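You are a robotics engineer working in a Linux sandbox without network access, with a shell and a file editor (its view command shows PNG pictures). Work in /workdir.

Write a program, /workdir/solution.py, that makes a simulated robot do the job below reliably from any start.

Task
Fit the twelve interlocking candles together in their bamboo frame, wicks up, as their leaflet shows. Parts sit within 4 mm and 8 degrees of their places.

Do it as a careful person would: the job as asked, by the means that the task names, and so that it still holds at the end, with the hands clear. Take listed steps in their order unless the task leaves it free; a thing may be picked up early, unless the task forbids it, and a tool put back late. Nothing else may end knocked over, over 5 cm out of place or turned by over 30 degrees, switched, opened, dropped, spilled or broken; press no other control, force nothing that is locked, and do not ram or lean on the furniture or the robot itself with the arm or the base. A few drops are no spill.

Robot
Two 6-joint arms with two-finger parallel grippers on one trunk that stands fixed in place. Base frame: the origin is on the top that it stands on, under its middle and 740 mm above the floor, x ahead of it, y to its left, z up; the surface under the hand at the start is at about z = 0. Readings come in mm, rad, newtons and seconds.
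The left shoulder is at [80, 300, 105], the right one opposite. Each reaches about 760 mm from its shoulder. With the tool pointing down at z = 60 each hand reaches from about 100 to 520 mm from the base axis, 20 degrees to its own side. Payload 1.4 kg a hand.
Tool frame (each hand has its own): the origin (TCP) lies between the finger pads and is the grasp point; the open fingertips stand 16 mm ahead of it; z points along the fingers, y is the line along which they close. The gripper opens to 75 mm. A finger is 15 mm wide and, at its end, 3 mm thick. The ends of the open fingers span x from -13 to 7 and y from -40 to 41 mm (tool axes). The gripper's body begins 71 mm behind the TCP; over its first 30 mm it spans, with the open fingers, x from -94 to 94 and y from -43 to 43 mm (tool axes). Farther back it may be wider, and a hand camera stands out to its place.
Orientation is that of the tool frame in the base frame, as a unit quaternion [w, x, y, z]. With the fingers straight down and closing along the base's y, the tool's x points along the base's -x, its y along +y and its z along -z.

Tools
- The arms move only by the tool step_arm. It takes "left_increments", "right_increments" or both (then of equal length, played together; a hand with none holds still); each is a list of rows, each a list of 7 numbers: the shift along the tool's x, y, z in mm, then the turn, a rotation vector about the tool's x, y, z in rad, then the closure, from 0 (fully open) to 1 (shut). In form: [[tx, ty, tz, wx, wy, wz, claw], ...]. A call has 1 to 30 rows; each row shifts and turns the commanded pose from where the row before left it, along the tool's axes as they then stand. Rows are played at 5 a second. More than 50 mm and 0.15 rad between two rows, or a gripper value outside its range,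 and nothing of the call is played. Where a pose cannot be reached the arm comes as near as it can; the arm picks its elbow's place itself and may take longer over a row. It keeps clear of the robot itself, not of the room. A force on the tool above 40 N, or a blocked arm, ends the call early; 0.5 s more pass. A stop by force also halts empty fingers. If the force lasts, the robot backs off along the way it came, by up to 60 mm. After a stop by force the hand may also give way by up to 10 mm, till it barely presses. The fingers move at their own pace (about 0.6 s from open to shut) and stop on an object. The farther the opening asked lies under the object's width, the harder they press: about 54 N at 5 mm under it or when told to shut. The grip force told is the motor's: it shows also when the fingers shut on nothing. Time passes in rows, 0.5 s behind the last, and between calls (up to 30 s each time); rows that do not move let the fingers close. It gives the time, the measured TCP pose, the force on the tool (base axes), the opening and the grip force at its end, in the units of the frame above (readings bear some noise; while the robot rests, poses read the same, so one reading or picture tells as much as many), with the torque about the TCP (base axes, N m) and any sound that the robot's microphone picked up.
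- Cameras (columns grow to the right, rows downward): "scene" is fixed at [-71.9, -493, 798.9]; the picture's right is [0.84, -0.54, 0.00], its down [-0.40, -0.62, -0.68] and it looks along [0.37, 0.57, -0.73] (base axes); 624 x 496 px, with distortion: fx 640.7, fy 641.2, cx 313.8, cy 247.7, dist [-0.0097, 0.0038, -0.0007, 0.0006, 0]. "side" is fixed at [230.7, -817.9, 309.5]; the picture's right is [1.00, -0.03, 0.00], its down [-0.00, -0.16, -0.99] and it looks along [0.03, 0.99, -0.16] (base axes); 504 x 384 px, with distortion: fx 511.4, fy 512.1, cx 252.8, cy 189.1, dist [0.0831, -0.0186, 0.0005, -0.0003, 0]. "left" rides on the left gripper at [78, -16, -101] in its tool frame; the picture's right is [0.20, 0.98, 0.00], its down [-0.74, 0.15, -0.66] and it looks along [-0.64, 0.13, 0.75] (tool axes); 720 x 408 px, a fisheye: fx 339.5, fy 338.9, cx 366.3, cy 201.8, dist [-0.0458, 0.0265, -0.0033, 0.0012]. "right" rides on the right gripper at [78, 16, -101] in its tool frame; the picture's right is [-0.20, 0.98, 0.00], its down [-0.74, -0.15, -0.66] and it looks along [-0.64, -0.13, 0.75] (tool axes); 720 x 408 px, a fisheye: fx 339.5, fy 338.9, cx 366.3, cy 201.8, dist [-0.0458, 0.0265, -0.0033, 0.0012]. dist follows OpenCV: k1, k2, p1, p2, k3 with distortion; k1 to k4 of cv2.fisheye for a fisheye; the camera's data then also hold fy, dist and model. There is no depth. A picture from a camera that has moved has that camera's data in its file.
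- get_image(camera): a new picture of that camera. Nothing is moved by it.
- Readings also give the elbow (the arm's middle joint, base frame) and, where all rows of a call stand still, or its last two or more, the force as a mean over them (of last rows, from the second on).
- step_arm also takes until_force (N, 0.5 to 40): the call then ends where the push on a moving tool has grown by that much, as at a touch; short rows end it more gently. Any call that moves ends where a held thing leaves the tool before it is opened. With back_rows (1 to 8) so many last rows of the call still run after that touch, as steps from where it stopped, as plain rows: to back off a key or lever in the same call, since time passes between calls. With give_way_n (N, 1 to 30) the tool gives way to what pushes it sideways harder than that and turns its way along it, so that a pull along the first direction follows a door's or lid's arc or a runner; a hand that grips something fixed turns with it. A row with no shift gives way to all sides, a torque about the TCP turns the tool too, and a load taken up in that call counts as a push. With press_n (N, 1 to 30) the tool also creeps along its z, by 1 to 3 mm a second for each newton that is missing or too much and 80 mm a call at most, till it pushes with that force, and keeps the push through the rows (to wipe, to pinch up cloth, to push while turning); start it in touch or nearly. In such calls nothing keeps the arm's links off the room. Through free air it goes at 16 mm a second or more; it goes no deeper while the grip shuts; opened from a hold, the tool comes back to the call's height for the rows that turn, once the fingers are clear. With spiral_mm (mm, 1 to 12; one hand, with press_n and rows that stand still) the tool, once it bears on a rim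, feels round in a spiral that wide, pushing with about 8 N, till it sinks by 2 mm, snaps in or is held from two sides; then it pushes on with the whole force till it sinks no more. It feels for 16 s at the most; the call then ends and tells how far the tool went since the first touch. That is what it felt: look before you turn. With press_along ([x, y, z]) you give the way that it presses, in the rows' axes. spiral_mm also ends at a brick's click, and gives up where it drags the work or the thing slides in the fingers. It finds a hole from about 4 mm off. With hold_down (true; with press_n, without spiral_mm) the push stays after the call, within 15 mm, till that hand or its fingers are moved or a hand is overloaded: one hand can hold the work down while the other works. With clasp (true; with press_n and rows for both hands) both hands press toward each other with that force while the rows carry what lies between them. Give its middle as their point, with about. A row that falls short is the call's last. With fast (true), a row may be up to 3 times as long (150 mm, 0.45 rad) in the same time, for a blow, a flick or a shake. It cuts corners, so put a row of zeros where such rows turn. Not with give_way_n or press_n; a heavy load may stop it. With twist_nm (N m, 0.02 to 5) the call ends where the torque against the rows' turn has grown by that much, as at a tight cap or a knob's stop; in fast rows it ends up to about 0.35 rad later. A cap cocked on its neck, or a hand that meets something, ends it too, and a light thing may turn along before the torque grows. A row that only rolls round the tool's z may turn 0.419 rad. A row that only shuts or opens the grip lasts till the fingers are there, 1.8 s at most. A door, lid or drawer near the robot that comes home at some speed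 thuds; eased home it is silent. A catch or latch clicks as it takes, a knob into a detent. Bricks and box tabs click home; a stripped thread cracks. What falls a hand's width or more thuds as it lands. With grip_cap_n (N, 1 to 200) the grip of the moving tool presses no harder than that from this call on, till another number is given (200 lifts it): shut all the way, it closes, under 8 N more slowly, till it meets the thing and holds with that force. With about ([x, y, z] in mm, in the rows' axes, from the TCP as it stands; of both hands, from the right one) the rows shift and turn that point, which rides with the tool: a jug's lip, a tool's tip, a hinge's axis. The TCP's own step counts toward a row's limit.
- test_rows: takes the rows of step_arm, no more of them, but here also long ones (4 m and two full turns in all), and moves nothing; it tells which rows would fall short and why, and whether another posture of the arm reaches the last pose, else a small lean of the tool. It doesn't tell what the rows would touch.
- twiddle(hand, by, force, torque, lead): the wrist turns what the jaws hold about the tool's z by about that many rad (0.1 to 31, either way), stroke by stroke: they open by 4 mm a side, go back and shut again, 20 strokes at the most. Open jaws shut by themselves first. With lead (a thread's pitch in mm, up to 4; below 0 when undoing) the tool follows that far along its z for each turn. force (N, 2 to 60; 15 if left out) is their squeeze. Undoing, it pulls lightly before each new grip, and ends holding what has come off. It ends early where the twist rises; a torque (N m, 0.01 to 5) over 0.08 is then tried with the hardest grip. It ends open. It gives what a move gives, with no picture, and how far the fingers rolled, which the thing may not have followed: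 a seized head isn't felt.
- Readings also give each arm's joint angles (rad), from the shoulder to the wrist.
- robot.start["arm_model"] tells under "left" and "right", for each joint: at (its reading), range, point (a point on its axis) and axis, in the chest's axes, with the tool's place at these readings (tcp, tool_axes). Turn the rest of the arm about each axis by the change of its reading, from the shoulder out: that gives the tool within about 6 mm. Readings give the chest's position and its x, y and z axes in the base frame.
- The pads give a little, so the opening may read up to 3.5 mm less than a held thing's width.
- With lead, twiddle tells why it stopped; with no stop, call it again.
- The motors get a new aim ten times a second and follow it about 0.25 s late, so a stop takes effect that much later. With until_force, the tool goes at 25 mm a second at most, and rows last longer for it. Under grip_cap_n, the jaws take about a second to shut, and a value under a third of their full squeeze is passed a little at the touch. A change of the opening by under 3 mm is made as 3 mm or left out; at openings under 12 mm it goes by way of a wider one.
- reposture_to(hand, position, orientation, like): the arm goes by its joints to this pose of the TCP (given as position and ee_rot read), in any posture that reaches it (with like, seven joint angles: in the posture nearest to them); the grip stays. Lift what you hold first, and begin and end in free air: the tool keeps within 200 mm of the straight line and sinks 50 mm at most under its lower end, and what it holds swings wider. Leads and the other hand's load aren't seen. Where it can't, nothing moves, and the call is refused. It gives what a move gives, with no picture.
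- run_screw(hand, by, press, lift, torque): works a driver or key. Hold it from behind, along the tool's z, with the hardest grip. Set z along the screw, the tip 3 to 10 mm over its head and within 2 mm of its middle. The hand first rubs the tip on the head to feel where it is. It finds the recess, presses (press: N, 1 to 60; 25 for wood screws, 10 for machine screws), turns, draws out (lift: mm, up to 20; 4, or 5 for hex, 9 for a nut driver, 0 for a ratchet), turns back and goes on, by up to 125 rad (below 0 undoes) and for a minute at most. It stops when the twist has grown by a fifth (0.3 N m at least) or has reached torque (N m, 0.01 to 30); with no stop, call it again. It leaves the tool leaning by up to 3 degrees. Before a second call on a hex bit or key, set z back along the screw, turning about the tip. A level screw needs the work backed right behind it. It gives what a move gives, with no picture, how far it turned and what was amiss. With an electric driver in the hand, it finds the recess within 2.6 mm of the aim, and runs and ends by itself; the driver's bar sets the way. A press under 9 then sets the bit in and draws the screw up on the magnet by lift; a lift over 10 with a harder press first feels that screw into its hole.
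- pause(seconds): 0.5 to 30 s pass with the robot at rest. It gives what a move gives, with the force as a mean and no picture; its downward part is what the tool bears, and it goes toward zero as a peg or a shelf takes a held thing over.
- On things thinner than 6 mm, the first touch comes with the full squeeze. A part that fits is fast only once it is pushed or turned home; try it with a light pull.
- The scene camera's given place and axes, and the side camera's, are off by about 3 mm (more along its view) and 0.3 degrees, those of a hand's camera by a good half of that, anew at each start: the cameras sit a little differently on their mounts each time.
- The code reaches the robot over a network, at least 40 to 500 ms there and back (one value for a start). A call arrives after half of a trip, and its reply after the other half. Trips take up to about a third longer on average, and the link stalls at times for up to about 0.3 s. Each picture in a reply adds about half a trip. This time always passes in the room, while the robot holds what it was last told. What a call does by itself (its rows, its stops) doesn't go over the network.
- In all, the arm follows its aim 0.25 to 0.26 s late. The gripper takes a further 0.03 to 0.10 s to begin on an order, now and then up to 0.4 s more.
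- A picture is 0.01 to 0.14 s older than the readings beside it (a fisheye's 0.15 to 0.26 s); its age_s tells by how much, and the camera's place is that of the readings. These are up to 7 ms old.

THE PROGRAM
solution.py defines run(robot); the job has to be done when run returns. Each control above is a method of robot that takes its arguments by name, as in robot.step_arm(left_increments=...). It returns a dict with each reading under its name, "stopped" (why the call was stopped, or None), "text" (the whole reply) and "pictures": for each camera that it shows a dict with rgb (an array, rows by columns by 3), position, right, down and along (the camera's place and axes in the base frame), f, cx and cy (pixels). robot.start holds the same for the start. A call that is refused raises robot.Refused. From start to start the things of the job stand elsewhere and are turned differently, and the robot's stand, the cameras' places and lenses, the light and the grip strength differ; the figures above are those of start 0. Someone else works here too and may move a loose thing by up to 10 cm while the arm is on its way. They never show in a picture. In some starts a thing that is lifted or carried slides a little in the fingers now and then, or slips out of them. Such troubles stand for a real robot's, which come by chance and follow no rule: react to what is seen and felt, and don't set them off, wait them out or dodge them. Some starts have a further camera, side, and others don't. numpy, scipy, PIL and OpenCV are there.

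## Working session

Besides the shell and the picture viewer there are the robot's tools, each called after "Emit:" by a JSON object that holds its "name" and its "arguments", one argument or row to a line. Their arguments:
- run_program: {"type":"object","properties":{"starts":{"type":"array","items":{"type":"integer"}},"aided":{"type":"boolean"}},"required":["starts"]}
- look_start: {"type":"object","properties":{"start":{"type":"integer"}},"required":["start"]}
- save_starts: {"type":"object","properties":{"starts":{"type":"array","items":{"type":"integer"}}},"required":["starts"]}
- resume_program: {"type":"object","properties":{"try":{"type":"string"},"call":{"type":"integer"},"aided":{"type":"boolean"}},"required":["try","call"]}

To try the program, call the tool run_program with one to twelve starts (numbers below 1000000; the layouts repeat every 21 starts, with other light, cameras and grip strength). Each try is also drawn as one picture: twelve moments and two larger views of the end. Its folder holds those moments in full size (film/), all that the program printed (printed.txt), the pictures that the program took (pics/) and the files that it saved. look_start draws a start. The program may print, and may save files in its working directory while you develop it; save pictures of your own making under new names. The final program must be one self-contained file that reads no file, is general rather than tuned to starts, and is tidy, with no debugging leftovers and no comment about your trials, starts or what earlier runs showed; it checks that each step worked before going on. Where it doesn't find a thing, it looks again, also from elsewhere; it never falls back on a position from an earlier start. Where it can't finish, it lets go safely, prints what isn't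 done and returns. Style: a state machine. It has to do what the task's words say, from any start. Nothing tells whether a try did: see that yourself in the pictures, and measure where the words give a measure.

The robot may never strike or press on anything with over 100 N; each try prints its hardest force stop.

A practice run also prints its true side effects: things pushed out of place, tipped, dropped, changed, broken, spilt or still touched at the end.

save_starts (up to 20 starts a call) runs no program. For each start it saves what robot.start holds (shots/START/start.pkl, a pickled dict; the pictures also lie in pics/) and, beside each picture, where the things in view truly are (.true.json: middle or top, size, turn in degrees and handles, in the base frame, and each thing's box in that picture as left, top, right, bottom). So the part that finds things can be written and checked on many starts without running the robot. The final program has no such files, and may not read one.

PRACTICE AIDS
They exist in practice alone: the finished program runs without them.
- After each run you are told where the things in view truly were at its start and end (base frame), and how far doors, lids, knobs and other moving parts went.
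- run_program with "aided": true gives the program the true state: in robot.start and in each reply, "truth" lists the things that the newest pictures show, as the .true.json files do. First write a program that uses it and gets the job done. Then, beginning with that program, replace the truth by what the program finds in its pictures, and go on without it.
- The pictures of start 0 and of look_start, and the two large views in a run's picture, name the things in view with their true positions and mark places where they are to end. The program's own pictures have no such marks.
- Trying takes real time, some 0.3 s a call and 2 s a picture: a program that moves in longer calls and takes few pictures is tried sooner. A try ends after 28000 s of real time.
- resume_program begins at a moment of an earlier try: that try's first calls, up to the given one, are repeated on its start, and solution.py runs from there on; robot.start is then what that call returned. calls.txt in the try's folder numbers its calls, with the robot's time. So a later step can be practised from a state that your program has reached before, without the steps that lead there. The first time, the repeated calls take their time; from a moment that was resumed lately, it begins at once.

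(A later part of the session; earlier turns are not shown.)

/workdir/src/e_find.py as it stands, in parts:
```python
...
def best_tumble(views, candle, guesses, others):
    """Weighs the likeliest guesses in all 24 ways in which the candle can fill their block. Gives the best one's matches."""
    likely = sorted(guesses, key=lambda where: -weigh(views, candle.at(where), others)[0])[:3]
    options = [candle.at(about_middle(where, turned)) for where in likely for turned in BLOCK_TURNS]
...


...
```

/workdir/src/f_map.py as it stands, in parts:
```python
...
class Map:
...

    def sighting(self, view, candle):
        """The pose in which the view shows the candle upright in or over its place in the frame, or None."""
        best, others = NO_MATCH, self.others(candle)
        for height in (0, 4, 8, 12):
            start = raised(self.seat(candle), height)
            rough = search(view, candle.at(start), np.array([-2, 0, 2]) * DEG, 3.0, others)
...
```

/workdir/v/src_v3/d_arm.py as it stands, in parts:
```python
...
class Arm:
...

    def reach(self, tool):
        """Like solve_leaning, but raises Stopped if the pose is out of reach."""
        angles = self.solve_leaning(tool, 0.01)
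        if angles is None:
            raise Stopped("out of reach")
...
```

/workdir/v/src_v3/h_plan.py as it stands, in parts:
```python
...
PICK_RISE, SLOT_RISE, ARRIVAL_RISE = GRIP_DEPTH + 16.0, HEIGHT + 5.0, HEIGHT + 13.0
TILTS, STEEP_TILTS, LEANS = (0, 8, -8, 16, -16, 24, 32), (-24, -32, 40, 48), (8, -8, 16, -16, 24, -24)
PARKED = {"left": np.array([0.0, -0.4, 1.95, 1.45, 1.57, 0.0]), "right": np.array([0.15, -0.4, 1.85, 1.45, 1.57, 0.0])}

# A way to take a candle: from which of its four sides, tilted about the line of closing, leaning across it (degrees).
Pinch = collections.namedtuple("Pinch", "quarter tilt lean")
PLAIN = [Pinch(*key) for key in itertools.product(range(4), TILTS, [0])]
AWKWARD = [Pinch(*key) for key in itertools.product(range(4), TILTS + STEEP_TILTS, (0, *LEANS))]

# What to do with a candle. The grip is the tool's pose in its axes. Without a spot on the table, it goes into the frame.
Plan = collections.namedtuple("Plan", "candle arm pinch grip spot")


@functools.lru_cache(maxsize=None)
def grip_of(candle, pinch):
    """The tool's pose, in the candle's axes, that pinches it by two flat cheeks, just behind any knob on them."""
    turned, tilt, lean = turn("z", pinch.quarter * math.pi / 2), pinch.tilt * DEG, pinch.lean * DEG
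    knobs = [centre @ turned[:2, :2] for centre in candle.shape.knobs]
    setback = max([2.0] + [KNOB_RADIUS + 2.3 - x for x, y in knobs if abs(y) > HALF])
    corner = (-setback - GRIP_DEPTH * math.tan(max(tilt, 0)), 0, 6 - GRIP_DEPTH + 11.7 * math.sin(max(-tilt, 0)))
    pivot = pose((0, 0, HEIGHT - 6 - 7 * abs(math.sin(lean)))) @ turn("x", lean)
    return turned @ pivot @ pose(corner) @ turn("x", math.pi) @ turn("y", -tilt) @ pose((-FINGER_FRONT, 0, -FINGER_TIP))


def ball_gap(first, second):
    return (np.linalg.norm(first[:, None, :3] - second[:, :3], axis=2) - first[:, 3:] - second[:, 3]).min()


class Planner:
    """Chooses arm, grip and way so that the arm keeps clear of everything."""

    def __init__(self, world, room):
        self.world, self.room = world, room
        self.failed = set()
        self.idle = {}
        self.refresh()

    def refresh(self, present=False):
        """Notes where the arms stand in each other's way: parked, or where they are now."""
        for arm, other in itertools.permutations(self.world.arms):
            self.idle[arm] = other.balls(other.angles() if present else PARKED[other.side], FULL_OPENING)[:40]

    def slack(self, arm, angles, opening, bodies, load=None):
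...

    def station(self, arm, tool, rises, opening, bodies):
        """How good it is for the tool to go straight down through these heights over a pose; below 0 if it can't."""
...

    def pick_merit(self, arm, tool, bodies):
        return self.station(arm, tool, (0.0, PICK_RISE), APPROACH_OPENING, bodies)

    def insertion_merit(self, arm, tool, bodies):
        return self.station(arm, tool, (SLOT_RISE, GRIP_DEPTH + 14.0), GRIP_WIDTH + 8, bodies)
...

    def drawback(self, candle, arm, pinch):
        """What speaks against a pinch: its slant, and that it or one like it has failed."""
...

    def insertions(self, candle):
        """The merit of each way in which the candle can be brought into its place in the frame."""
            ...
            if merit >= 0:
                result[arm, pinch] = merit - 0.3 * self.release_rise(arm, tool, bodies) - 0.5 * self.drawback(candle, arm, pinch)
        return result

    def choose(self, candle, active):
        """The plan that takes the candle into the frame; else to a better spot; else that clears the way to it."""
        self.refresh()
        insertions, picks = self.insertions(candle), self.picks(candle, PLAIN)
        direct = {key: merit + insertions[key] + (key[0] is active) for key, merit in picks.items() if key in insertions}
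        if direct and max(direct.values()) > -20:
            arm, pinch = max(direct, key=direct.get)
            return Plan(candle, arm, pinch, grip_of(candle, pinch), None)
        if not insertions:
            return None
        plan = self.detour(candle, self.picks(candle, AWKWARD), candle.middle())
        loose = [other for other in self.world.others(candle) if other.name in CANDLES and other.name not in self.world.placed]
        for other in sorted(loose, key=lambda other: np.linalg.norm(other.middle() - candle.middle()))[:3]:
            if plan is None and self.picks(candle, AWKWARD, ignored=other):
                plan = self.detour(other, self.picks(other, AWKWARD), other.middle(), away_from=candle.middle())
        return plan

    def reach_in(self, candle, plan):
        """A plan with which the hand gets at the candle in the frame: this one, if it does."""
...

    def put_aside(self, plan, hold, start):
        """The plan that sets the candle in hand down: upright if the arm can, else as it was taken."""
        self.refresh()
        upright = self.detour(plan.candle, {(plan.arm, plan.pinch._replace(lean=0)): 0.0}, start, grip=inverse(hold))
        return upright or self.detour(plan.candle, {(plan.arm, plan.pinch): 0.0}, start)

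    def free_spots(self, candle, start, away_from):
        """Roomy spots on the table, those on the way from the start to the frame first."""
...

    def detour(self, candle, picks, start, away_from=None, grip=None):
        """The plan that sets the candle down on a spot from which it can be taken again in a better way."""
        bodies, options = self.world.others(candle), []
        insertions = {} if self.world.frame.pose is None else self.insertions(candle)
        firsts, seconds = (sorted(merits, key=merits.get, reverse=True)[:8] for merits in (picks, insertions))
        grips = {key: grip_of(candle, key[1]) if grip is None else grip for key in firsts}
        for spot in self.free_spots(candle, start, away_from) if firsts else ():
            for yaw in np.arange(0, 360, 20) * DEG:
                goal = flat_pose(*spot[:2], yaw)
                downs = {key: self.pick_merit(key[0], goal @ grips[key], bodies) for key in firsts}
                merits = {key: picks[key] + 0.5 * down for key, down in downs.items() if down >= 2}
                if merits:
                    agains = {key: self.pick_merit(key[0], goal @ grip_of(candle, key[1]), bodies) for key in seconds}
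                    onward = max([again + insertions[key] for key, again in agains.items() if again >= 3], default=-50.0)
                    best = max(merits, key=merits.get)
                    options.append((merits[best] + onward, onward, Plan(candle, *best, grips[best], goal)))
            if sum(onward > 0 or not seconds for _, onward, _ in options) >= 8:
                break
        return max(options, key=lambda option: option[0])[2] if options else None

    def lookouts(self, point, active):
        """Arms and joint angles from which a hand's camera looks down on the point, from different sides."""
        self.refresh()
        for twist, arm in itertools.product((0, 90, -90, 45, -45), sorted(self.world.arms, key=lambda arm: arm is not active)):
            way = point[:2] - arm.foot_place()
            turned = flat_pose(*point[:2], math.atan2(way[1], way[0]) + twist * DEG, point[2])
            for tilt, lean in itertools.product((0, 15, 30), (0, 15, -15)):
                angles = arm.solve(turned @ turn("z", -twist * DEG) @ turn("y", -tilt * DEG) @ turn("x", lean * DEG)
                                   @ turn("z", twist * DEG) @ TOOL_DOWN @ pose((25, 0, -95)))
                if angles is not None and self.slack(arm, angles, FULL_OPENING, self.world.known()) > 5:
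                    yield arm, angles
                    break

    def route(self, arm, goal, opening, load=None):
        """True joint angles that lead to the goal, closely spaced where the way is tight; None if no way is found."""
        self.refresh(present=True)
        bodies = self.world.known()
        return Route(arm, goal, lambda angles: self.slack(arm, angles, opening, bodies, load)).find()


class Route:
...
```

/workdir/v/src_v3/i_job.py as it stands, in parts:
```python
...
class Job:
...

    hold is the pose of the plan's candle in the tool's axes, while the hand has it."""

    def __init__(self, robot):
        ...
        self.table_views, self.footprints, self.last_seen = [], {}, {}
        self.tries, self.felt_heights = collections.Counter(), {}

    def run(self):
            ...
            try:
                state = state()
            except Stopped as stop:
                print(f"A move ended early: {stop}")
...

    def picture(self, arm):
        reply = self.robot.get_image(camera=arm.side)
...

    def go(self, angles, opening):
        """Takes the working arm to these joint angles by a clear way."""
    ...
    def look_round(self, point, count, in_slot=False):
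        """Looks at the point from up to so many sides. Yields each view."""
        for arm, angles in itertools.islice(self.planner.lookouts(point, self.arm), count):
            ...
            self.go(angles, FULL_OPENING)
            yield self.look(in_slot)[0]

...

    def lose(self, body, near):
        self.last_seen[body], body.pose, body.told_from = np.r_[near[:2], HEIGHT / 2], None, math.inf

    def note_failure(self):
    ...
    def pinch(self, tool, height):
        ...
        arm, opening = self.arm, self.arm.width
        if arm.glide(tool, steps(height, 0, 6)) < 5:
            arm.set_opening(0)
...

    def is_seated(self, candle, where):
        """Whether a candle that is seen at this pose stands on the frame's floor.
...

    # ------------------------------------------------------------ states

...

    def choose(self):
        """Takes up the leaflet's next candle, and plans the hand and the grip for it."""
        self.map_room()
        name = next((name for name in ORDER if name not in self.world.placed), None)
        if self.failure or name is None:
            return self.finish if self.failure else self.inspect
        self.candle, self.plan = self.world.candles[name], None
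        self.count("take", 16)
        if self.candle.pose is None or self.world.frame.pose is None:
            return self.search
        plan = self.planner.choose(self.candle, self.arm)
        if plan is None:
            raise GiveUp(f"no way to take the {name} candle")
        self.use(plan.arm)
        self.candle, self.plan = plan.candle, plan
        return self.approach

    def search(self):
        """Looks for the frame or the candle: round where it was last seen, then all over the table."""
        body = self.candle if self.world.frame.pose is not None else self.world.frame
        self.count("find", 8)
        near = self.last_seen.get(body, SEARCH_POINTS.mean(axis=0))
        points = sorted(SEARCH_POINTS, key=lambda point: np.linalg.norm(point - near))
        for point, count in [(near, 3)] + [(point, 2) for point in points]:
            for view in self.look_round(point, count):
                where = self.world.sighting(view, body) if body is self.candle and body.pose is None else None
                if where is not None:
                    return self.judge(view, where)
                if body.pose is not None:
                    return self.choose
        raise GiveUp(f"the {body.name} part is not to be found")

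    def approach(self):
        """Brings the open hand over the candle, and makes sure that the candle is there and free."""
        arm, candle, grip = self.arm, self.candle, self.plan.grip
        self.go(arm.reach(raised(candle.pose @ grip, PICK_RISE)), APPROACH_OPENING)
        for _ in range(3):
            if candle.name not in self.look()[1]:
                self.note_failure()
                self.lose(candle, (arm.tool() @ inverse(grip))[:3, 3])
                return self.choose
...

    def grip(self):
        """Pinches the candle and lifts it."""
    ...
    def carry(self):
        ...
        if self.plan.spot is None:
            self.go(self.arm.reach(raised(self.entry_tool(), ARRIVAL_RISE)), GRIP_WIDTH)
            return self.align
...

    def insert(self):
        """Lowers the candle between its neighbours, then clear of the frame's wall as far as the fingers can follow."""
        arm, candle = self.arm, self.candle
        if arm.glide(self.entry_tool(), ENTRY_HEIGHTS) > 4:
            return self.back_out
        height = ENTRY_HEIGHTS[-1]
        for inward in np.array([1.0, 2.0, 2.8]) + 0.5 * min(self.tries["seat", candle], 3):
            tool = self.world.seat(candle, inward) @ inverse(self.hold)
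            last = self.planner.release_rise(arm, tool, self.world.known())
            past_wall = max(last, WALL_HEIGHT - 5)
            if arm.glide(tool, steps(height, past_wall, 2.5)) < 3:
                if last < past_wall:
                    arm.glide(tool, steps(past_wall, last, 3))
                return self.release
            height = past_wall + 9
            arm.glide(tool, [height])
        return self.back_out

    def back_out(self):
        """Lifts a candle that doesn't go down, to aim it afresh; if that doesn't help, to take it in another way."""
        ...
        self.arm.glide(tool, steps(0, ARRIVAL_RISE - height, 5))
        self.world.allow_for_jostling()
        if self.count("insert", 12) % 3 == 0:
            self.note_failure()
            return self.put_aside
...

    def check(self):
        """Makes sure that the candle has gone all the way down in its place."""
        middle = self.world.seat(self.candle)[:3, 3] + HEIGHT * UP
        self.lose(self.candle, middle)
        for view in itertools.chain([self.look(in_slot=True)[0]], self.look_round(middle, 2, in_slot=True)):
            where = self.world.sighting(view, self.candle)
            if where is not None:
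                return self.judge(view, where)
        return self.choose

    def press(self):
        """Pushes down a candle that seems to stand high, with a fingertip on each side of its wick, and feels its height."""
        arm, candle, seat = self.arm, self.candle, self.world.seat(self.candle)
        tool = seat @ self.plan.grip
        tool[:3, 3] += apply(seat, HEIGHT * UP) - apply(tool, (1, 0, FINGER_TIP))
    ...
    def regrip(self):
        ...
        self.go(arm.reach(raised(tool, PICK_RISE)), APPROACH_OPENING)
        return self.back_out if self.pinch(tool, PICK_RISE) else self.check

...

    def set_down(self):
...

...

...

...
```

```bash
cd /workdir && python3 - <<'EOF'
def sub(f,a,b,n=1):
    s=open(f).read(); assert s.count(a)>=1,(f,a); assert n!=1 or s.count(a)==1,(f,a,s.count(a)); open(f,'w').write(s.replace(a,b))
def span(f,a,b,new):
    s=open(f).read(); i=s.index(a); j=s.index(b,i); open(f,'w').write(s[:i]+new+s[j:])
f='src/h_plan.py'
span(f,'TILTS, STEEP_TILTS','def ball_gap','''PARKED = {"left": np.array([0.0, -0.4, 1.95, 1.45, 1.57, 0.0]), "right": np.array([0.15, -0.4, 1.85, 1.45, 1.57, 0.0])}

# Angles in degrees. Oblique tilts are for a candle that lies on its side or its head. A rock is how far from its rest it is let go.
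TILTS, STEEP_TILTS, LEANS = (0, 8, -8, 16, -16, 24, 32), (-24, -32, 40, 48), (8, -8, 16, -16, 24, -24)
RIGHTING_TILTS, OBLIQUE_TILTS = (-42, -50, -58, 54, 62, 70), (-75, -90, -110, -135, -150, 80, 90, 110, 135, 150)
ROCKS = (0, 14, -14, 26, -26)

# A way to take a candle: from which of its four sides, tilted about the line of closing, leaning across it, with the
# fingers opened how wide. They close on two of its sides, or with ends (+1 or -1) on its top and its foot.
Pinch = collections.namedtuple("Pinch", "quarter tilt lean opening ends", defaults=(0, APPROACH_OPENING, 0))
PLAIN = [Pinch(*key) for key in itertools.product(range(4), TILTS)]
AWKWARD = [Pinch(*key) for key in itertools.product(range(4), TILTS + STEEP_TILTS, (0, *LEANS))]
RIGHTING = [Pinch(*key) for key in itertools.product(range(4), RIGHTING_TILTS)]
ANY = [pinch._replace(opening=opening) for opening in (APPROACH_OPENING, 66.0) for pinch in
       [*(pinch for pinch in AWKWARD if pinch.lean % 16 == 0), *RIGHTING,
        *(Pinch(*key) for key in itertools.product(range(4), OBLIQUE_TILTS)),
        *(Pinch(quarter, tilt, ends=ends) for quarter, tilt, ends in itertools.product(range(4), (0, 22, 45, 67), (1, -1)))]]


class Plan(collections.namedtuple("Plan", "candle arm pinch grip spot")):
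    """What to do with a candle. The grip is the tool's pose in its axes. The spot is the pose in which
    it is let go on the table; without one, it goes into the frame."""

    @property
    def tips_over(self):
        return tilt_of(self.spot) > DEG

    @property
    def release_opening(self):
        return FULL_OPENING if self.tips_over else APPROACH_OPENING


@functools.lru_cache(maxsize=None)
def grip_of(candle, pinch):
    """The tool's pose, in the candle's axes, that pinches it by two flat cheeks, just short of any knob or wick on them."""
    turned, tilt, lean = turn("z", pinch.quarter * math.pi / 2), pinch.tilt * DEG, pinch.lean * DEG
    if pinch.ends:
        return (turned @ turn("z", tilt) @ pose((5.5, 0, HEIGHT / 2)) @ turn("y", -math.pi / 2)
                @ turn("z", pinch.ends * math.pi / 2) @ pose((-1, 0, -FINGER_TIP)))
    oblique = not min(STEEP_TILTS) <= pinch.tilt <= max(STEEP_TILTS)
    side = 1 if oblique and tilt > 0 else -1
    knobs = [centre @ turned[:2, :2] for centre in candle.shape.knobs]
    setback = max([2.0] + [KNOB_RADIUS + 2.3 + side * x for x, y in knobs if abs(y) > HALF])
    tilted = turn("x", math.pi) @ turn("y", -tilt) @ pose((-FINGER_FRONT, 0, -FINGER_TIP))
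    if oblique:
        tip = np.array([(FINGER_FRONT, 0, FINGER_TIP), (FINGER[0][1], 0, FINGER_TIP)])
        x, _, z = apply(tilted, tip).T
        return turned @ pose((side * (setback - min(side * x)), 0, HEIGHT / 2 + 7 * math.cos(tilt) - z.mean())) @ tilted
    corner = (-setback - GRIP_DEPTH * math.tan(max(tilt, 0)), 0, 6 - GRIP_DEPTH + 11.7 * math.sin(max(-tilt, 0)))
    return turned @ pose((0, 0, HEIGHT - 6 - 7 * abs(math.sin(lean)))) @ turn("x", lean) @ pose(corner) @ tilted


def slant_of(tool):
    """How far the fingers point off straight down, in degrees."""
    return 180 - tilt_of(tool) / DEG


''')
span(f,'    def pick_merit(','    def insertion_merit(','''    def pick_merit(self, arm, tool, bodies, opening=APPROACH_OPENING, levels=2):
        return self.station(arm, tool, np.linspace(0, PICK_RISE, levels), opening, bodies)

''')
span(f,'    def drawback(','    def insertions(','''    def drawback(self, candle, arm, pinch, tool):
        """What speaks against a pinch: its slant, and that it or one like it has failed."""
        failures = [key for key in self.failed if key[:2] == (candle, arm) and key[2].quarter == pinch.quarter]
        return 0.2 * slant_of(tool) + 0.2 * abs(pinch.lean) + 4 * len(failures) + 50 * ((candle, arm, pinch) in failures)

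    def picks(self, candle, pinches=None, ignored=None):
        """The merit of each way in which the candle can be taken from where it is."""
        bodies = [body for body in self.world.known() if body is not ignored and (body is not candle or candle.tumbled)]
        result = {}
        for arm, pinch in itertools.product(self.world.arms, pinches or (ANY if candle.tumbled else AWKWARD)):
            tool = candle.pose @ grip_of(candle, pinch)
            merit = self.pick_merit(arm, tool, bodies, pinch.opening, 6 if candle.tumbled else 2)
            if merit >= 0:
                result[arm, pinch] = merit - self.drawback(candle, arm, pinch, tool) - 50 * arm.crowds_foot(tool, pinch.opening)
        return result

''')
sub(f,'0.5 * self.drawback(candle, arm, pinch)','0.5 * self.drawback(candle, arm, pinch, tool)')
span(f,'    def choose(','    def reach_in(','''    def choose(self, candle, active):
        """The plan that takes the candle into the frame; else to a better spot; else that clears the way to it."""
        self.refresh()
        insertions, picks = self.insertions(candle), {} if candle.tumbled else self.picks(candle, PLAIN)
        direct = {key: merit + insertions[key] + (key[0] is active) for key, merit in picks.items() if key in insertions}
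        if direct and max(direct.values()) > -20:
            arm, pinch = max(direct, key=direct.get)
            return Plan(candle, arm, pinch, grip_of(candle, pinch), None)
        plan = self.detour(candle, self.picks(candle), candle.middle()) if insertions else None
        loose = [other for other in self.world.others(candle) if other.name in CANDLES and other.name not in self.world.placed]
        for other in sorted(loose, key=lambda other: np.linalg.norm(other.middle() - candle.middle()))[:3]:
            if plan is None and (other.tumbled or insertions and self.picks(candle, ignored=other)):
                plan = self.detour(other, self.picks(other), other.middle(), away_from=candle.middle())
        return plan

''')
span(f,'    def put_aside(','    def free_spots(','''    def put_aside(self, plan, hold, start):
        """The plan that sets the candle in hand down: held as it is now if the arm can, else as it was taken."""
        self.refresh()
        as_held = self.detour(plan.candle, {(plan.arm, plan.pinch._replace(lean=0)): 0.0}, start, grip=inverse(hold))
        return as_held or self.detour(plan.candle, {(plan.arm, plan.pinch): 0.0}, start)

''')
span(f,'    def detour(','    def lookouts(','''    def detour(self, candle, picks, start, away_from=None, grip=None):
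        """The plan that sets the candle down where it can be taken again in a better way: upright if that can be."""
        rests = candle.shape.rests
        righting = dict.fromkeys(itertools.product(self.world.arms, RIGHTING), 0.0)
        stages = [(rests[:1], {} if self.world.frame.pose is None else self.insertions(candle))]
        if candle.tumbled or grip is not None:
            stages += [([rest for rest in rests[2:] if np.abs(rest[2, :3]).max() > 0.99], righting), (rests[1:], righting)]
        for goals, nexts in stages:
            releases = self.releases(candle, picks, goals, grip)
            plan = releases and self.best_spot(releases, nexts, self.free_spots(candle, start, away_from))
            if plan:
                return plan
        return None

    def releases(self, candle, picks, rests, grip):
        """The best ways to let the candle go over the origin for it to come to one of the rests: merit, plan and rest."""
        options = []
        for (arm, pinch), rest, rock in itertools.product(picks, rests, ROCKS if candle.tumbled or grip is not None else [0]):
            held = grip_of(candle, pinch) if grip is None else grip
            closing = (rest @ held)[:3, 1]
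            plan = Plan(candle, arm, pinch, held, candle.shape.grounded(pose(axes=rotation(closing * rock * DEG)) @ rest))
            hand = moved_balls(plan.spot @ held, hand_balls(arm.side, plan.release_opening))
            if abs(closing[2]) < 0.45 and (hand[:, 2] - hand[:, 3]).min() > 4:
                options.append((picks[arm, pinch] - 0.3 * abs(rock) - 0.1 * slant_of(plan.spot @ held), plan, rest))
        return sorted(options, key=lambda option: -option[0])[:12]

    def best_spot(self, releases, nexts, spots):
        """The plan for the release, spot and turn that suit best both the release and one of the pinches that may follow."""
        candle, options = releases[0][1].candle, []
        bodies, nexts = self.world.others(candle), dict(sorted(nexts.items(), key=lambda item: -item[1])[:8 if any(nexts.values()) else None])
        for spot in spots:
            for yaw in np.arange(0, 360, 20) * DEG:
                goal, onwards = flat_pose(*spot[:2], yaw), {}
                for merit, plan, rest in releases:
                    down = self.pick_merit(plan.arm, goal @ plan.spot @ plan.grip, bodies, plan.release_opening)
                    if down >= 2:
                        if id(rest) not in onwards:
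                            onwards[id(rest)] = self.onward(candle.at(goal @ rest), nexts, bodies)
                        options.append((merit + 0.5 * down + onwards[id(rest)], plan._replace(spot=goal @ plan.spot)))
            if sum(merit > releases[0][0] for merit, _ in options) >= 8:
                break
        return max(options, key=lambda option: option[0])[1] if options else None

''')
EOF
grep -n "def lookouts" -B3 src/h_plan.py
```

```text
234-                break
235-        return max(options, key=lambda option: option[0])[1] if options else None
236-
237:    def lookouts(self, point, active):
```

```bash
cd /workdir && cat > ed.py <<'EOF'
def sub(f,a,b,n=1):
    s=open(f).read(); assert s.count(a)>=1,(f,a); assert n!=1 or s.count(a)==1,(f,a,s.count(a)); open(f,'w').write(s.replace(a,b))
def span(f,a,b,new):
    s=open(f).read(); i=s.index(a); j=s.index(b,i); open(f,'w').write(s[:i]+new+s[j:])
EOF
python3 - <<'EOF'
from ed import *
f='src/h_plan.py'
span(f,'    def detour(','    def lookouts(','''    def detour(self, candle, picks, start, away_from=None, grip=None):
        """The plan that sets the candle down where it can be taken again in a better way: upright if that can be."""
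        upright, *lying = candle.shape.rests
        spots = list(self.free_spots(candle, start, away_from))
        insertions = {} if self.world.frame.pose is None else self.insertions(candle)
        nexts = {key: insertions[key] for key in sorted(insertions, key=insertions.get, reverse=True)[:8]}
        options = self.set_downs(self.releases(candle, picks, upright, grip), upright, nexts, spots)
        if not options and (candle.tumbled or grip is not None):
            nexts = dict.fromkeys(itertools.product(self.world.arms, RIGHTING), 0.0)
            options = [option for rest in lying
                       for option in self.set_downs(self.releases(candle, picks, rest, grip), rest, nexts, spots[:4])]
        return max(options, key=lambda option: option[0])[1] if options else None

    def releases(self, candle, picks, rest, grip):
        """The best plans, with their merits, that let the candle go over the origin so that it comes to this rest."""
        options = []
        for (arm, pinch), rock in itertools.product(picks, ROCKS if candle.tumbled or grip is not None else [0]):
            held = grip_of(candle, pinch) if grip is None else grip
            closing = (rest @ held)[:3, 1]
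            plan = Plan(candle, arm, pinch, held, candle.shape.grounded(pose(axes=rotation(closing * rock * DEG)) @ rest))
            hand = moved_balls(plan.spot @ held, hand_balls(arm.side, plan.release_opening))
            if abs(closing[2]) < 0.45 and (hand[:, 2] - hand[:, 3]).min() > 4:
                options.append((picks[arm, pinch] - 0.3 * abs(rock) - 0.1 * slant_of(plan.spot @ held), plan))
        return sorted(options, key=lambda option: -option[0])[:10]

    def set_downs(self, releases, rest, nexts, spots):
        """The releases moved to the spots and turned in any way, with merits that count the best of the next pinches."""
        options, promising = [], 0
        for spot in spots if releases else ():
            candle = releases[0][1].candle
            bodies = self.world.others(candle)
            for goal in (flat_pose(*spot[:2], yaw) for yaw in np.arange(0, 360, 20) * DEG):
                plans = [(merit, plan._replace(spot=goal @ plan.spot)) for merit, plan in releases]
                downs = [self.pick_merit(plan.arm, plan.spot @ plan.grip, bodies, plan.release_opening) for _, plan in plans]
                if max(downs) >= 2:
                    agains = {key: self.pick_merit(key[0], goal @ rest @ grip_of(candle, key[1]), bodies) for key in nexts}
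                    onward = max([again + nexts[key] for key, again in agains.items() if again >= 3], default=-50.0)
                    options += [(merit + 0.5 * down + onward, plan) for (merit, plan), down in zip(plans, downs) if down >= 2]
                    promising += onward > 0 or not nexts
            if promising >= 8:
                break
        return options

''')

f='src/d_arm.py'
sub(f,'''    def reach(self, tool):
        """Like solve_leaning, but raises Stopped if the pose is out of reach."""
        angles = self.solve_leaning(tool, 0.01)
''','''    def reach(self, tool, margin=0.01):
        """Like solve_leaning, but raises Stopped if the pose is out of reach."""
        angles = self.solve_leaning(tool, margin)
''')
EOF
cat > t41.py <<'EOF'
from dev import *
import time
# offline: a candle lies in every rest at random places; count the steps until it stands
def play(M,R,c,label):
    P=Planner(M,R); s=''; t0=time.time()
    for A in M.arms: A.measured=PARKED[A.side]-A.errors[:6]
    for k in range(4):
        p=P.choose(c,None)
        if p is None: s+=' NONE'; break
        A=p.arm; g=p.grip; d=p.candle; tool=d.pose@g
        q=A.solve(raised(tool,PICK_RISE)); w1=P.route(A,q,p.pinch.opening); A.measured=q-A.errors[:6]
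        load=apply(inverse(g),d.shape.points[::8]); d.pose=None
        if p.spot is None: break
        q=A.solve_leaning(raised(p.spot@g,PICK_RISE)); w2=P.route(A,q,35,load); A.measured=PARKED[A.side]-A.errors[:6]
        rest=min(d.shape.rests,key=lambda r:tilt_of(p.spot@inverse(r))); T=p.spot@inverse(rest)
        flat=[r for r in d.shape.rests if tilt_of(p.spot@inverse(r))<27*DEG and np.abs(r[2,:3]).max()>.99]
        if flat and tilt_of(T)>.01: rest=flat[0]; T=p.spot@inverse(rest)
        d.pose=flat_pose(*apply(p.spot,HEIGHT/2*UP)[:2],yaw_of(T))@rest; d.tumbled=rest is not d.shape.rests[0]
        s+=' | %s%s %s slant %d->%d tilt %d%s'%('' if d is c else d.name,A.side[0],tuple(p.pinch),slant_of(tool),slant_of(p.spot@g),tilt_of(p.spot)/DEG,'' if w1 and w2 else ' NOWAY%d%d'%(w1 is None,w2 is None))
        if not c.tumbled: break
    else: s+=' LOOP'
    print(label,'%.0fs'%(time.time()-t0),s,flush=True)
rng=np.random.default_rng(int(sys.argv[1]))
for trial in range(int(sys.argv[2])):
    i=rng.integers(21); M,V=surveyed(i); R=Room(V,M.known(),M.arms); k=rng.integers(12)
    for n in ORDER[:k]: c=M.candles[n]; c.pose=M.seat(c); M.placed.append(n)
    c=M.candles[ORDER[k]]; ri=rng.integers(1,len(c.shape.rests)); a=c.pose[:2,3]; b=M.frame.pose[:2,3]
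    while True:
        xy=a+rng.uniform()*(b-a)+rng.normal(0,20,2); c.pose=flat_pose(*xy,rng.uniform(0,6.3))@c.shape.rests[ri]
        if is_free(c,M.others(c),-.0001+.001) and R.distance(c.middle()[None])[0]>25: break
    c.tumbled=True; gap=min(o.distance(apply(c.pose,c.shape.points)).min() for o in M.others(c))
    play(M,R,c,'%d %s rest%d(%.0f) at %s gap %.0f'%(i,c.name,ri,c.middle()[2],xy.round(),gap))
EOF
export OMP_NUM_THREADS=1 OPENBLAS_NUM_THREADS=1; timeout 550 python3 t41.py 1 25 > v/o1.txt 2>&1 & timeout 550 python3 t41.py 2 25 > v/o2.txt 2>&1; wait; cat v/o1.txt v/o2.txt
```

```text
9 green rest7(24) at [366. 349.] gap 46 3s  | l (0, 45, 0, 66.0, -1) slant 8->8 tilt 90 | l (3, -42, 0, 66.0, 0) slant 57->28 tilt 14
19 purple rest6(24) at [212.  22.] gap 7 1s  | l (1, 62, 0, 66.0, 0) slant 40->48 tilt 13
2 black rest5(17) at [259. 194.] gap -0 2s  | l (0, 0, 0, 66.0, 1) slant 0->0 tilt 90 | l (2, -50, 0, 66.0, 0) slant 40->35 tilt 14
20 brown rest5(17) at [250. -19.] gap 41 1s  | l (1, 62, 0, 66.0, 0) slant 28->48 tilt 13
14 green rest8(24) at [449. 333.] gap 65 2s  | l (1, 45, 0, 66.0, 1) slant 14->8 tilt 90 | l (0, -24, -16, 66.0, 0) slant 61->28 tilt 0
15 red rest2(24) at [153. 318.] gap 71 3s  | l (1, 22, 0, 50.0, 1) slant 35->21 tilt 90 | l (1, 80, 0, 66.0, 0) slant 10->54 tilt 25
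20 purple rest4(24) at [ 478. -133.] gap 71 2s  | r (3, 67, 0, 66.0, 1) slant 13->13 tilt 90 | l (0, 62, 0, 66.0, 0) slant 44->48 tilt 14
4 pink rest8(24) at [236. 233.] gap 28 1s  | l (1, 62, 0, 66.0, 0) slant 44->48 tilt 13
11 teal rest3(17) at [335.  37.] gap 33 1s  | l (3, 70, 0, 66.0, 0) slant 20->44 tilt 25
0 brown rest2(17) at [420. 198.] gap 109 1s  | l (2, 62, 0, 66.0, 0) slant 28->48 tilt 14
6 yellow rest7(24) at [336.   4.] gap 1 2s  | r (1, 22, 0, 50.0, -1) slant 10->10 tilt 90 | r (3, -42, 0, 66.0, 0) slant 55->28 tilt 14
5 pink rest7(24) at [462. 425.] gap 95 3s  | l (0, 45, 0, 66.0, -1) slant 14->14 tilt 90 | l (3, -42, 0, 66.0, 0) slant 54->28 tilt 14
15 purple rest7(24) at [124. 170.] gap 59 2s  | l (1, 45, 0, 66.0, -1) slant 8->8 tilt 90 | l (1, 62, 0, 66.0, 0) slant 44->48 tilt 13
12 red rest4(17) at [274. 378.] gap 13 2s  | l (1, -110, 0, 66.0, 0) slant 19->19 tilt 90 | l (1, -50, 0, 66.0, 0) slant 40->36 tilt 13
13 red rest6(24) at [214.  21.] gap 33 1s  | r (0, 80, 0, 66.0, 0) slant 31->54 tilt 26
2 blue rest4(24) at [ 117. -124.] gap 128 1s  | l (1, -42, 0, 66.0, 0) slant 57->28 tilt 13
10 blue rest7(17) at [355. -64.] gap 64 1s  | r (1, 80, 0, 66.0, 0) slant 10->54 tilt 25
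9 pink rest8(24) at [279. 295.] gap 2 2s  | l (1, 22, 0, 66.0, 1) slant 14->14 tilt 90 | l (3, -42, 0, 66.0, 0) slant 57->28 tilt 14
11 orange rest2(17) at [234.   5.] gap 39 1s  | l (0, -50, 0, 66.0, 0) slant 40->24 tilt 26
18 yellow rest7(24) at [256. 203.] gap 26 1s  | r (3, -32, 0, 66.0, 0) slant 63->32 tilt 0
20 purple rest4(24) at [ 448. -147.] gap 74 1s  | l (0, 62, 0, 66.0, 0) slant 44->48 tilt 14
2 purple rest4(24) at [276.  -8.] gap 8 2s  | l (3, 45, 0, 50.0, -1) slant 8->8 tilt 90 | l (2, -32, -16, 66.0, 0) slant 55->35 tilt 0
13 purple rest6(24) at [ 185. -125.] gap 28 1s  | r (3, -75, 0, 66.0, 0) slant 33->49 tilt 25
6 pink rest1(17) at [338. 269.] gap 55 4s  | l (3, 150, 0, 66.0, 0) slant 30->30 tilt 180 | l (3, 150, 0, 66.0, 0) slant 30->30 tilt 180 | l (3, 150, 0, 66.0, 0) slant 30->30 tilt 180 | l (3, 150, 0, 66.0, 0) slant 30->30 tilt 180 LOOP
1 pink rest8(24) at [409. 296.] gap 22 0s  | l (1, 80, 0, 66.0, 0) slant 37->54 tilt 25
17 purple rest1(17) at [289. -38.] gap 11 2s  | r (1, -150, 0, 66.0, 0) slant 30->46 tilt 104 | r (3, 62, 0, 66.0, 0) slant 28->48 tilt 14
6 purple rest4(24) at [361. -54.] gap 23 1s  | l (2, -24, 0, 66.0, 0) slant 70->24 tilt 0
4 orange rest5(17) at [247.  22.] gap 92 1s  | r (3, -50, 0, 66.0, 0) slant 40->36 tilt 14
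20 pink rest7(24) at [310. 107.] gap 1 1s  | l (3, -50, 0, 66.0, 0) slant 48->35 tilt 14
9 red rest2(24) at [270. 260.] gap 31 3s  | l (1, 67, 0, 66.0, 1) slant 9->9 tilt 90 | l (2, 62, 0, 66.0, 0) slant 42->48 tilt 14
9 purple rest7(24) at [224. -72.] gap 37 3s  | l (1, 45, 0, 66.0, 1) slant 8->8 tilt 90 | l (3, -42, 0, 66.0, 0) slant 57->42 tilt 0
7 white rest2(24) at [242. -65.] gap 20 2s  | l (1, 45, 0, 66.0, 1) slant 8->45 tilt 90 | r (1, 62, 0, 66.0, 0) slant 28->48 tilt 13
9 white rest1(17) at [468. -31.] gap 2 1s  | l (1, -150, 0, 66.0, 0) slant 30->46 tilt 104 | l (3, 62, 0, 66.0, 0) slant 28->48 tilt 14
17 yellow rest4(17) at [371. 209.] gap 10 0s  | l (3, 80, 0, 66.0, 0) slant 10->54 tilt 25
20 blue rest2(24) at [305.  94.] gap 5 2s  | l (1, 45, 0, 66.0, -1) slant 8->8 tilt 90 | r (0, -50, 0, 66.0, 0) slant 51->35 tilt 14
1 pink rest1(17) at [421. 367.] gap 33 4s  | l (0, 150, 0, 66.0, 0) slant 30->30 tilt 180 | l (0, 150, 0, 66.0, 0) slant 30->30 tilt 180 | l (0, 150, 0, 66.0, 0) slant 30->30 tilt 180 | l (0, 150, 0, 66.0, 0) slant 30->30 tilt 180 LOOP
14 pink rest2(17) at [363. 210.] gap 25 1s  | l (2, 80, 0, 66.0, 0) slant 10->54 tilt 25
2 black rest1(17) at [261. 266.] gap 55 2s  | l (2, -150, 0, 66.0, 0) slant 30->46 tilt 104 | l (0, 62, 0, 66.0, 0) slant 28->48 tilt 14
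19 orange rest1(17) at [434.  -1.] gap 34 2s  | r (0, -135, 0, 66.0, 0) slant 45->30 tilt 104 | l (0, -42, 0, 66.0, 0) slant 48->42 tilt 0
3 green rest7(24) at [373. 165.] gap 14 3s  | l (0, 45, 0, 66.0, -1) slant 8->8 tilt 90 | l (3, -32, 0, 66.0, 0) slant 64->32 tilt 0
14 brown rest1(17) at [190.  58.] gap 46 3s  | l (0, -150, 0, 66.0, 0) slant 30->34 tilt 116 | l (2, 62, 0, 66.0, 0) slant 28->48 tilt 14
15 yellow rest5(17) at [203. 208.] gap 4 1s  | l (0, 80, 0, 66.0, 0) slant 10->54 tilt 25
16 blue rest5(24) at [196. -91.] gap 63 1s  | l (1, -50, 0, 66.0, 0) slant 48->36 tilt 13
20 pink rest5(24) at [168. 171.] gap 26 1s  | l (0, 62, 0, 66.0, 0) slant 42->48 tilt 14
7 orange rest4(17) at [194. 120.] gap 3 1s  | r (2, -50, 0, 66.0, 0) slant 40->24 tilt 25
18 blue rest6(17) at [ 488. -122.] gap 51 2s  | r (3, 67, 0, 66.0, -1) slant 23->23 tilt 90 | l (2, -42, 0, 66.0, 0) slant 48->28 tilt 14
5 purple rest2(17) at [342.  83.] gap 31 1s  | l (0, -50, 0, 66.0, 0) slant 40->35 tilt 14
15 white rest1(17) at [449.  61.] gap 36 2s  | r (3, -135, 0, 66.0, 0) slant 45->30 tilt 104 | r (1, 70, 0, 66.0, 0) slant 20->44 tilt 25
3 grey rest3(17) at [404. 125.] gap 16 1s  | l (3, 70, 0, 66.0, 0) slant 20->44 tilt 25
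17 purple rest5(24) at [311. -28.] gap 3 1s  | l (2, -50, 0, 66.0, 0) slant 48->35 tilt 14
```

```bash
cd /workdir && python3 - <<'EOF'
from ed import *
f='src/h_plan.py'
sub(f,'''            nexts = dict.fromkeys(itertools.product(self.world.arms, RIGHTING), 0.0)
''','''            laying = [Pinch(quarter, tilt) for quarter, tilt in itertools.product(range(4), (-150, -135, 135, 150))
                      if candle.shape.sides[(quarter + 2 * (tilt > 0)) % 4][0] <= 0]
            nexts = {(arm, pinch): -15.0 * (pinch in laying) for arm in self.world.arms for pinch in RIGHTING + laying}
''')

f='src/i_job.py'
sub(f,'''    hold is the pose of the plan's candle in the tool's axes, while the hand has it."""''',
'''    hold is the pose of the plan's candle in the tool's axes, while the hand has it. doubted are the
    placed candles that have to be looked at again."""''')
sub(f,'''self.tries, self.felt_heights = collections.Counter(), {}''','''self.tries, self.felt_heights, self.doubted = collections.Counter(), {}, []''')
sub(f,'''                state = state()
''','''                state = self.recover() if self.has_dropped() else state()
''')
sub(f,'''    def picture(self, arm):''','''    def has_dropped(self):
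        return self.hold is not None and self.arm.width < GRIP_WIDTH / 2

    def picture(self, arm):''')
sub(f,'''    def go(self, angles, opening):''','''    def sighting(self, view, candle):
        """The pose in which the view shows the candle in or over its place, unless the fingers have found that empty."""
        return self.world.sighting(view, candle) if self.felt_heights.get(candle, 0.0) > -2.2 else None

    def go(self, angles, opening):''')
sub(f,'''        """Looks at the point from up to so many sides. Yields each view."""''','''        """Looks at the point from up to so many sides. Yields each view with the names of what was seen."""''')
sub(f,'yield self.look(in_slot)[0]','yield self.look(in_slot)')
sub(f,'''    def lose(self, body, near):
        self.last_seen[body], body.pose, body.told_from = np.r_[near[:2], HEIGHT / 2], None, math.inf
''','''    def lose(self, body, near, tumbled=False):
        self.last_seen[body] = np.r_[near[:2], HEIGHT / 2]
        body.pose, body.told_from, body.tumbled = None, math.inf, tumbled
''')
sub(f,'''        if arm.glide(tool, steps(height, 0, 6)) < 5:''','''        if arm.glide(tool, steps(height, 0, 3 if self.candle.tumbled else 6)) < 5:''')
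span(f,'    def is_seated(','    # ------------------------------------------------------------ states','''    def is_held_up(self, tool, heights, above, beside):
        """Glides down through the heights. Tells whether the tool ends by more than this above or beside its aim."""
        return self.arm.glide(tool, heights) > above or np.linalg.norm((self.arm.tool() - tool)[:2, 3]) > beside

    def is_seated(self, candle, where):
        """Whether a candle that is seen at this pose stands on the frame's floor.

        A dark one merges with the gaps round it and looks higher than it is, so the fingertips have the last word."""
        rise, tilt = (13.0, 7 * DEG) if self.felt_heights.get(candle, math.inf) < 2.8 else (2.2, 4 * DEG)
        return where[2, 3] < FRAME_FLOOR + rise and tilt_of(where) < tilt

    def judge(self, view, where):
        """The state that follows when the view shows the present candle at this pose in or over its place."""
        if self.is_seated(self.candle, where):
            self.world.admit(view, self.candle, where)
            self.doubted = self.world.inside() if len(self.world.placed) == len(ORDER) else self.doubted
            return self.choose
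        self.count("seat", 8)
        self.candle.pose, self.plan = where, self.planner.reach_in(self.candle, self.plan)
        self.candle.tumbled = False
        if self.plan is None:
            raise GiveUp(f"no hand reaches the {self.candle.name} candle in the frame")
        self.use(self.plan.arm)
        if self.candle not in self.felt_heights:
            return self.press if where[2, 3] < FRAME_FLOOR + 9 else self.regrip
        top = apply(where, HEIGHT * UP)
        level = FRAME_FLOOR + HEIGHT + self.felt_heights.pop(self.candle)
        self.candle.pose = pose(view.on_level(view.project(top), level)[0] - top) @ where
        return self.regrip

''')
span(f,'    def choose(','    def grip(','''    def choose(self):
        """Takes up the leaflet's next candle, and plans the hand and the grip for it, once all parts are on the map."""
        self.map_room()
        due = [self.world.candles[name] for name in ORDER if name not in self.world.placed]
        if self.failure or not (due or self.doubted):
            return self.finish
        if self.doubted and self.world.frame.pose is not None:
            return self.inspect
        self.candle, self.plan = next((candle for candle in due if candle.pose is None), due[0]), None
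        self.count("take", 20)
        if self.candle.pose is None or self.world.frame.pose is None:
            return self.search
        plan = self.planner.choose(self.candle, self.arm)
        if plan is None:
            raise GiveUp(f"no way to take the {self.candle.name} candle")
        self.use(plan.arm)
        self.candle, self.plan = plan.candle, plan
        return self.approach

    def search(self):
        """Looks for the frame or the candle: round where it was last seen, then all over the table."""
        body = self.candle if self.world.frame.pose is not None else self.world.frame
        self.count("find", 12)
        near = self.last_seen.get(body, SEARCH_POINTS.mean(axis=0))
        points = sorted(SEARCH_POINTS, key=lambda point: np.linalg.norm(point - near))
        recent = collections.deque(maxlen=3)
        for point, count in [(near, 4)] + [(point, 2) for point in points]:
            for view, _ in self.look_round(point, count):
                if body is self.candle and body.pose is None:
                    where = self.sighting(view, body)
                    if where is not None:
                        return self.judge(view, where)
                    recent.append((view, [where for where in self.world.guesses(view, body) if self.planner.is_open(body.at(where))]))
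                    self.world.adopt_tumbled([view for view, _ in recent], body, sum((guesses for _, guesses in recent), []))
                if body.pose is not None:
                    return self.choose
        raise GiveUp(f"the {body.name} part is not to be found")

    def approach(self):
        """Brings the open hand over the candle, and makes sure that the candle is there, turned as believed, and free."""
        arm, candle, grip, opening = self.arm, self.candle, self.plan.grip, self.plan.pinch.opening
        self.go(arm.reach(raised(candle.pose @ grip, PICK_RISE)), opening)
        candle.told_from = math.inf
        for _ in range(3):
            if candle.name not in self.look()[1]:
                self.note_failure()
                self.lose(candle, (arm.tool() @ inverse(grip))[:3, 3], candle.tumbled or self.count("see", 12) > 1)
                return self.choose
            off = misfit(arm.tool() @ inverse(grip), raised(candle.pose, PICK_RISE))
            if off > 15 or self.planner.pick_merit(arm, candle.pose @ grip, self.world.others(candle), opening) < -2.5:
                break
            self.hover(candle.pose @ grip, PICK_RISE)
            if off < (3 if candle.tumbled else 5):
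                return self.grip
        return self.choose

''')
sub(f,'self.go(self.arm.reach(raised(self.entry_tool(), ARRIVAL_RISE)), GRIP_WIDTH)','self.go(self.arm.reach(raised(self.entry_tool(), ARRIVAL_RISE), 0.05), GRIP_WIDTH)')
span(f,'    def insert(','    def back_out(','''    def insert(self):
        """Lowers the candle between its neighbours, then clear of the frame's wall as far as the fingers can follow."""
        arm, candle, tool = self.arm, self.candle, self.entry_tool()
        height = WALL_HEIGHT + 7
        if self.is_held_up(tool, ENTRY_HEIGHTS, 2.5, 2.8) or self.is_held_up(tool, steps(ENTRY_HEIGHTS[-1], height, 2.5), 3.2, 3.5):
            return self.back_out
        for inward in np.array([1.0, 2.0, 2.8]) + 0.5 * min(self.tries["seat", candle], 3):
            tool = self.world.seat(candle, inward) @ inverse(self.hold)
            last = self.planner.release_rise(arm, tool, self.world.known())
            past_wall = max(last, WALL_HEIGHT - 5)
            if arm.glide(tool, steps(height, past_wall, 2.5)) < 3:
                if last < past_wall:
                    arm.glide(tool, steps(past_wall, last, 3))
                return self.release
            height = past_wall + 9
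            arm.glide(tool, [height])
        return self.back_out

''')
sub(f,'''        self.world.allow_for_jostling()
        if self.count("insert", 12) % 3 == 0:''','''        self.world.allow_for_jostling()
        self.doubted = self.world.inside()
        if self.count("insert", 12) % 3 == 0:''')
span(f,'    def check(','    def press(','''    def check(self):
        """Makes sure that the candle has gone all the way down in its place, and that the others still stand in theirs."""
        middle = self.world.seat(self.candle)[:3, 3] + HEIGHT * UP
        self.lose(self.candle, middle, tumbled=True)
        for view, seen in itertools.chain([self.look(in_slot=True)], self.look_round(middle, 2, in_slot=True)):
            where = self.sighting(view, self.candle)
            if where is not None:
                self.doubted += [other for other in self.world.inside() if other.name not in seen
                                 and shows_whole(view, other, [self.candle.at(where)]) and self.sighting(view, other) is None]
                return self.judge(view, where)
        self.doubted = self.world.inside()
        return self.choose

''')
sub(f,'return self.back_out if self.pinch(tool, PICK_RISE) else self.check','return self.back_out if self.pinch(tool, PICK_RISE) else self.press')
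span(f,'    def set_down(','    def abandon(','''    def set_down(self):
        """Lets the candle go on a free spot, to take it again in a better way."""
        arm, candle, plan = self.arm, self.candle, self.plan
        unsure = candle.name not in self.look()[1] and not plan.pinch.lean
        tool, load = plan.spot @ plan.grip, apply(self.hold, candle.shape.points)
        lowest = apply(tool, load)[:, 2].min()
        if (tilt_of(tool @ self.hold @ inverse(plan.spot)) > (abs(plan.pinch.lean) + 10) * DEG
                or self.planner.slack(arm, arm.reach(raised(tool, 3 - lowest)), plan.release_opening, self.world.known(), load[::8]) < -2.5):
            return self.put_aside
        if arm.glide(tool, np.r_[steps(PICK_RISE, 4 - lowest, 6), 2 - lowest, -lowest, -1 - lowest]) > 8:
            arm.glide(tool, steps(10, PICK_RISE + 20, 8))
            return self.put_aside
        where, self.hold = candle.at(arm.tool() @ self.hold), None
        self.lose(candle, where.middle(), tumbled=plan.tips_over or unsure)
        if not candle.tumbled:
            self.world.put(candle, flat_pose(*where.middle()[:2], yaw_of(where.pose)), 5.0, 4 * DEG)
        arm.set_opening(plan.release_opening)
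        arm.glide(tool, steps(0, PICK_RISE, 8))
        return self.choose

    def recover(self):
        """After a move that ended early: feels whether the candle is still in the hand, gets clear and goes on."""
        arm = self.arm
        self.tries["stop"] += 1
        if self.tries["stop"] > 40:
            self.failure = self.failure or "too many moves ended early"
            return self.report if self.tries["stop"] > 45 else self.abandon
        arm.play_rows([arm.command] * 3)
        if self.has_dropped():
            print(f"The {self.candle.name} candle has slipped out of the hand.")
            self.lose(self.candle, arm.tool()[:3, 3], tumbled=True)
            self.hold = None
        else:
            self.note_failure()
        if self.world.frame.pose is not None and self.world.frame.distance(arm.tool()[:3, 3]) < 120:
            self.doubted = self.world.inside()
        with contextlib.suppress(Stopped):
            self.rise(max(0.0, 90 - arm.tool()[2, 3]))
        self.world.allow_for_jostling()
        return self.choose if self.hold is None else self.put_aside

    def inspect(self):
        """Looks at the doubted candles from several sides, and takes up again those that aren't seen to be seated."""
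        sights = dict.fromkeys(self.doubted)
        for view, _ in self.look_round(np.mean([candle.middle() for candle in sights], axis=0), 4):
            for candle in list(sights):
                where = self.sighting(view, candle)
                if where is not None:
                    sights[candle] = (view, where)
                    if self.is_seated(candle, where):
                        del sights[candle]
            if not sights:
                break
        self.doubted = []
        for self.candle in sights:
            self.count("inspect", 4)
            self.world.placed.remove(self.candle.name)
            self.lose(self.candle, self.candle.middle(), tumbled=True)
        self.plan = None
        return self.judge(*sights[self.candle]) if sights.get(self.candle) else self.choose

''')
sub(f,'''            print(f"Not done ({self.failure or 'too many moves ended early'}). Not in the frame: {', '.join(missing)}.")''','''            print(f"Not done ({self.failure}). Not in the frame: {', '.join(missing)}.")''')
f='src/h_plan.py'
sub(f,'''    def station(self''','''    def is_open(self, body):
        """Whether the body is on the open table, and not in something else on it."""
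        return self.room.distance(body.middle()[None])[0] > -4

    def station(self''')
f='src/e_find.py'
sub(f,'''    likely = sorted(guesses''','''    likely = sorted(guesses''')
EOF
grep -n "def adopt_tumbled" -A6 src/f_map.py
```

```text
157:    def adopt_tumbled(self, views, candle, guesses):
158-        """Takes the candle onto the map at the best of the guesses, if two of the views bear it out."""
159-        others = self.others(candle)
160-        good = [(view, match) for view, match in zip(views, best_tumble(views, candle, guesses, others))
161-                if match.support > 0.68 and match.count >= 100 and colour_match(view, match.body, others) > 0.12]
162-        if len(good) < 2:
163-            return
```

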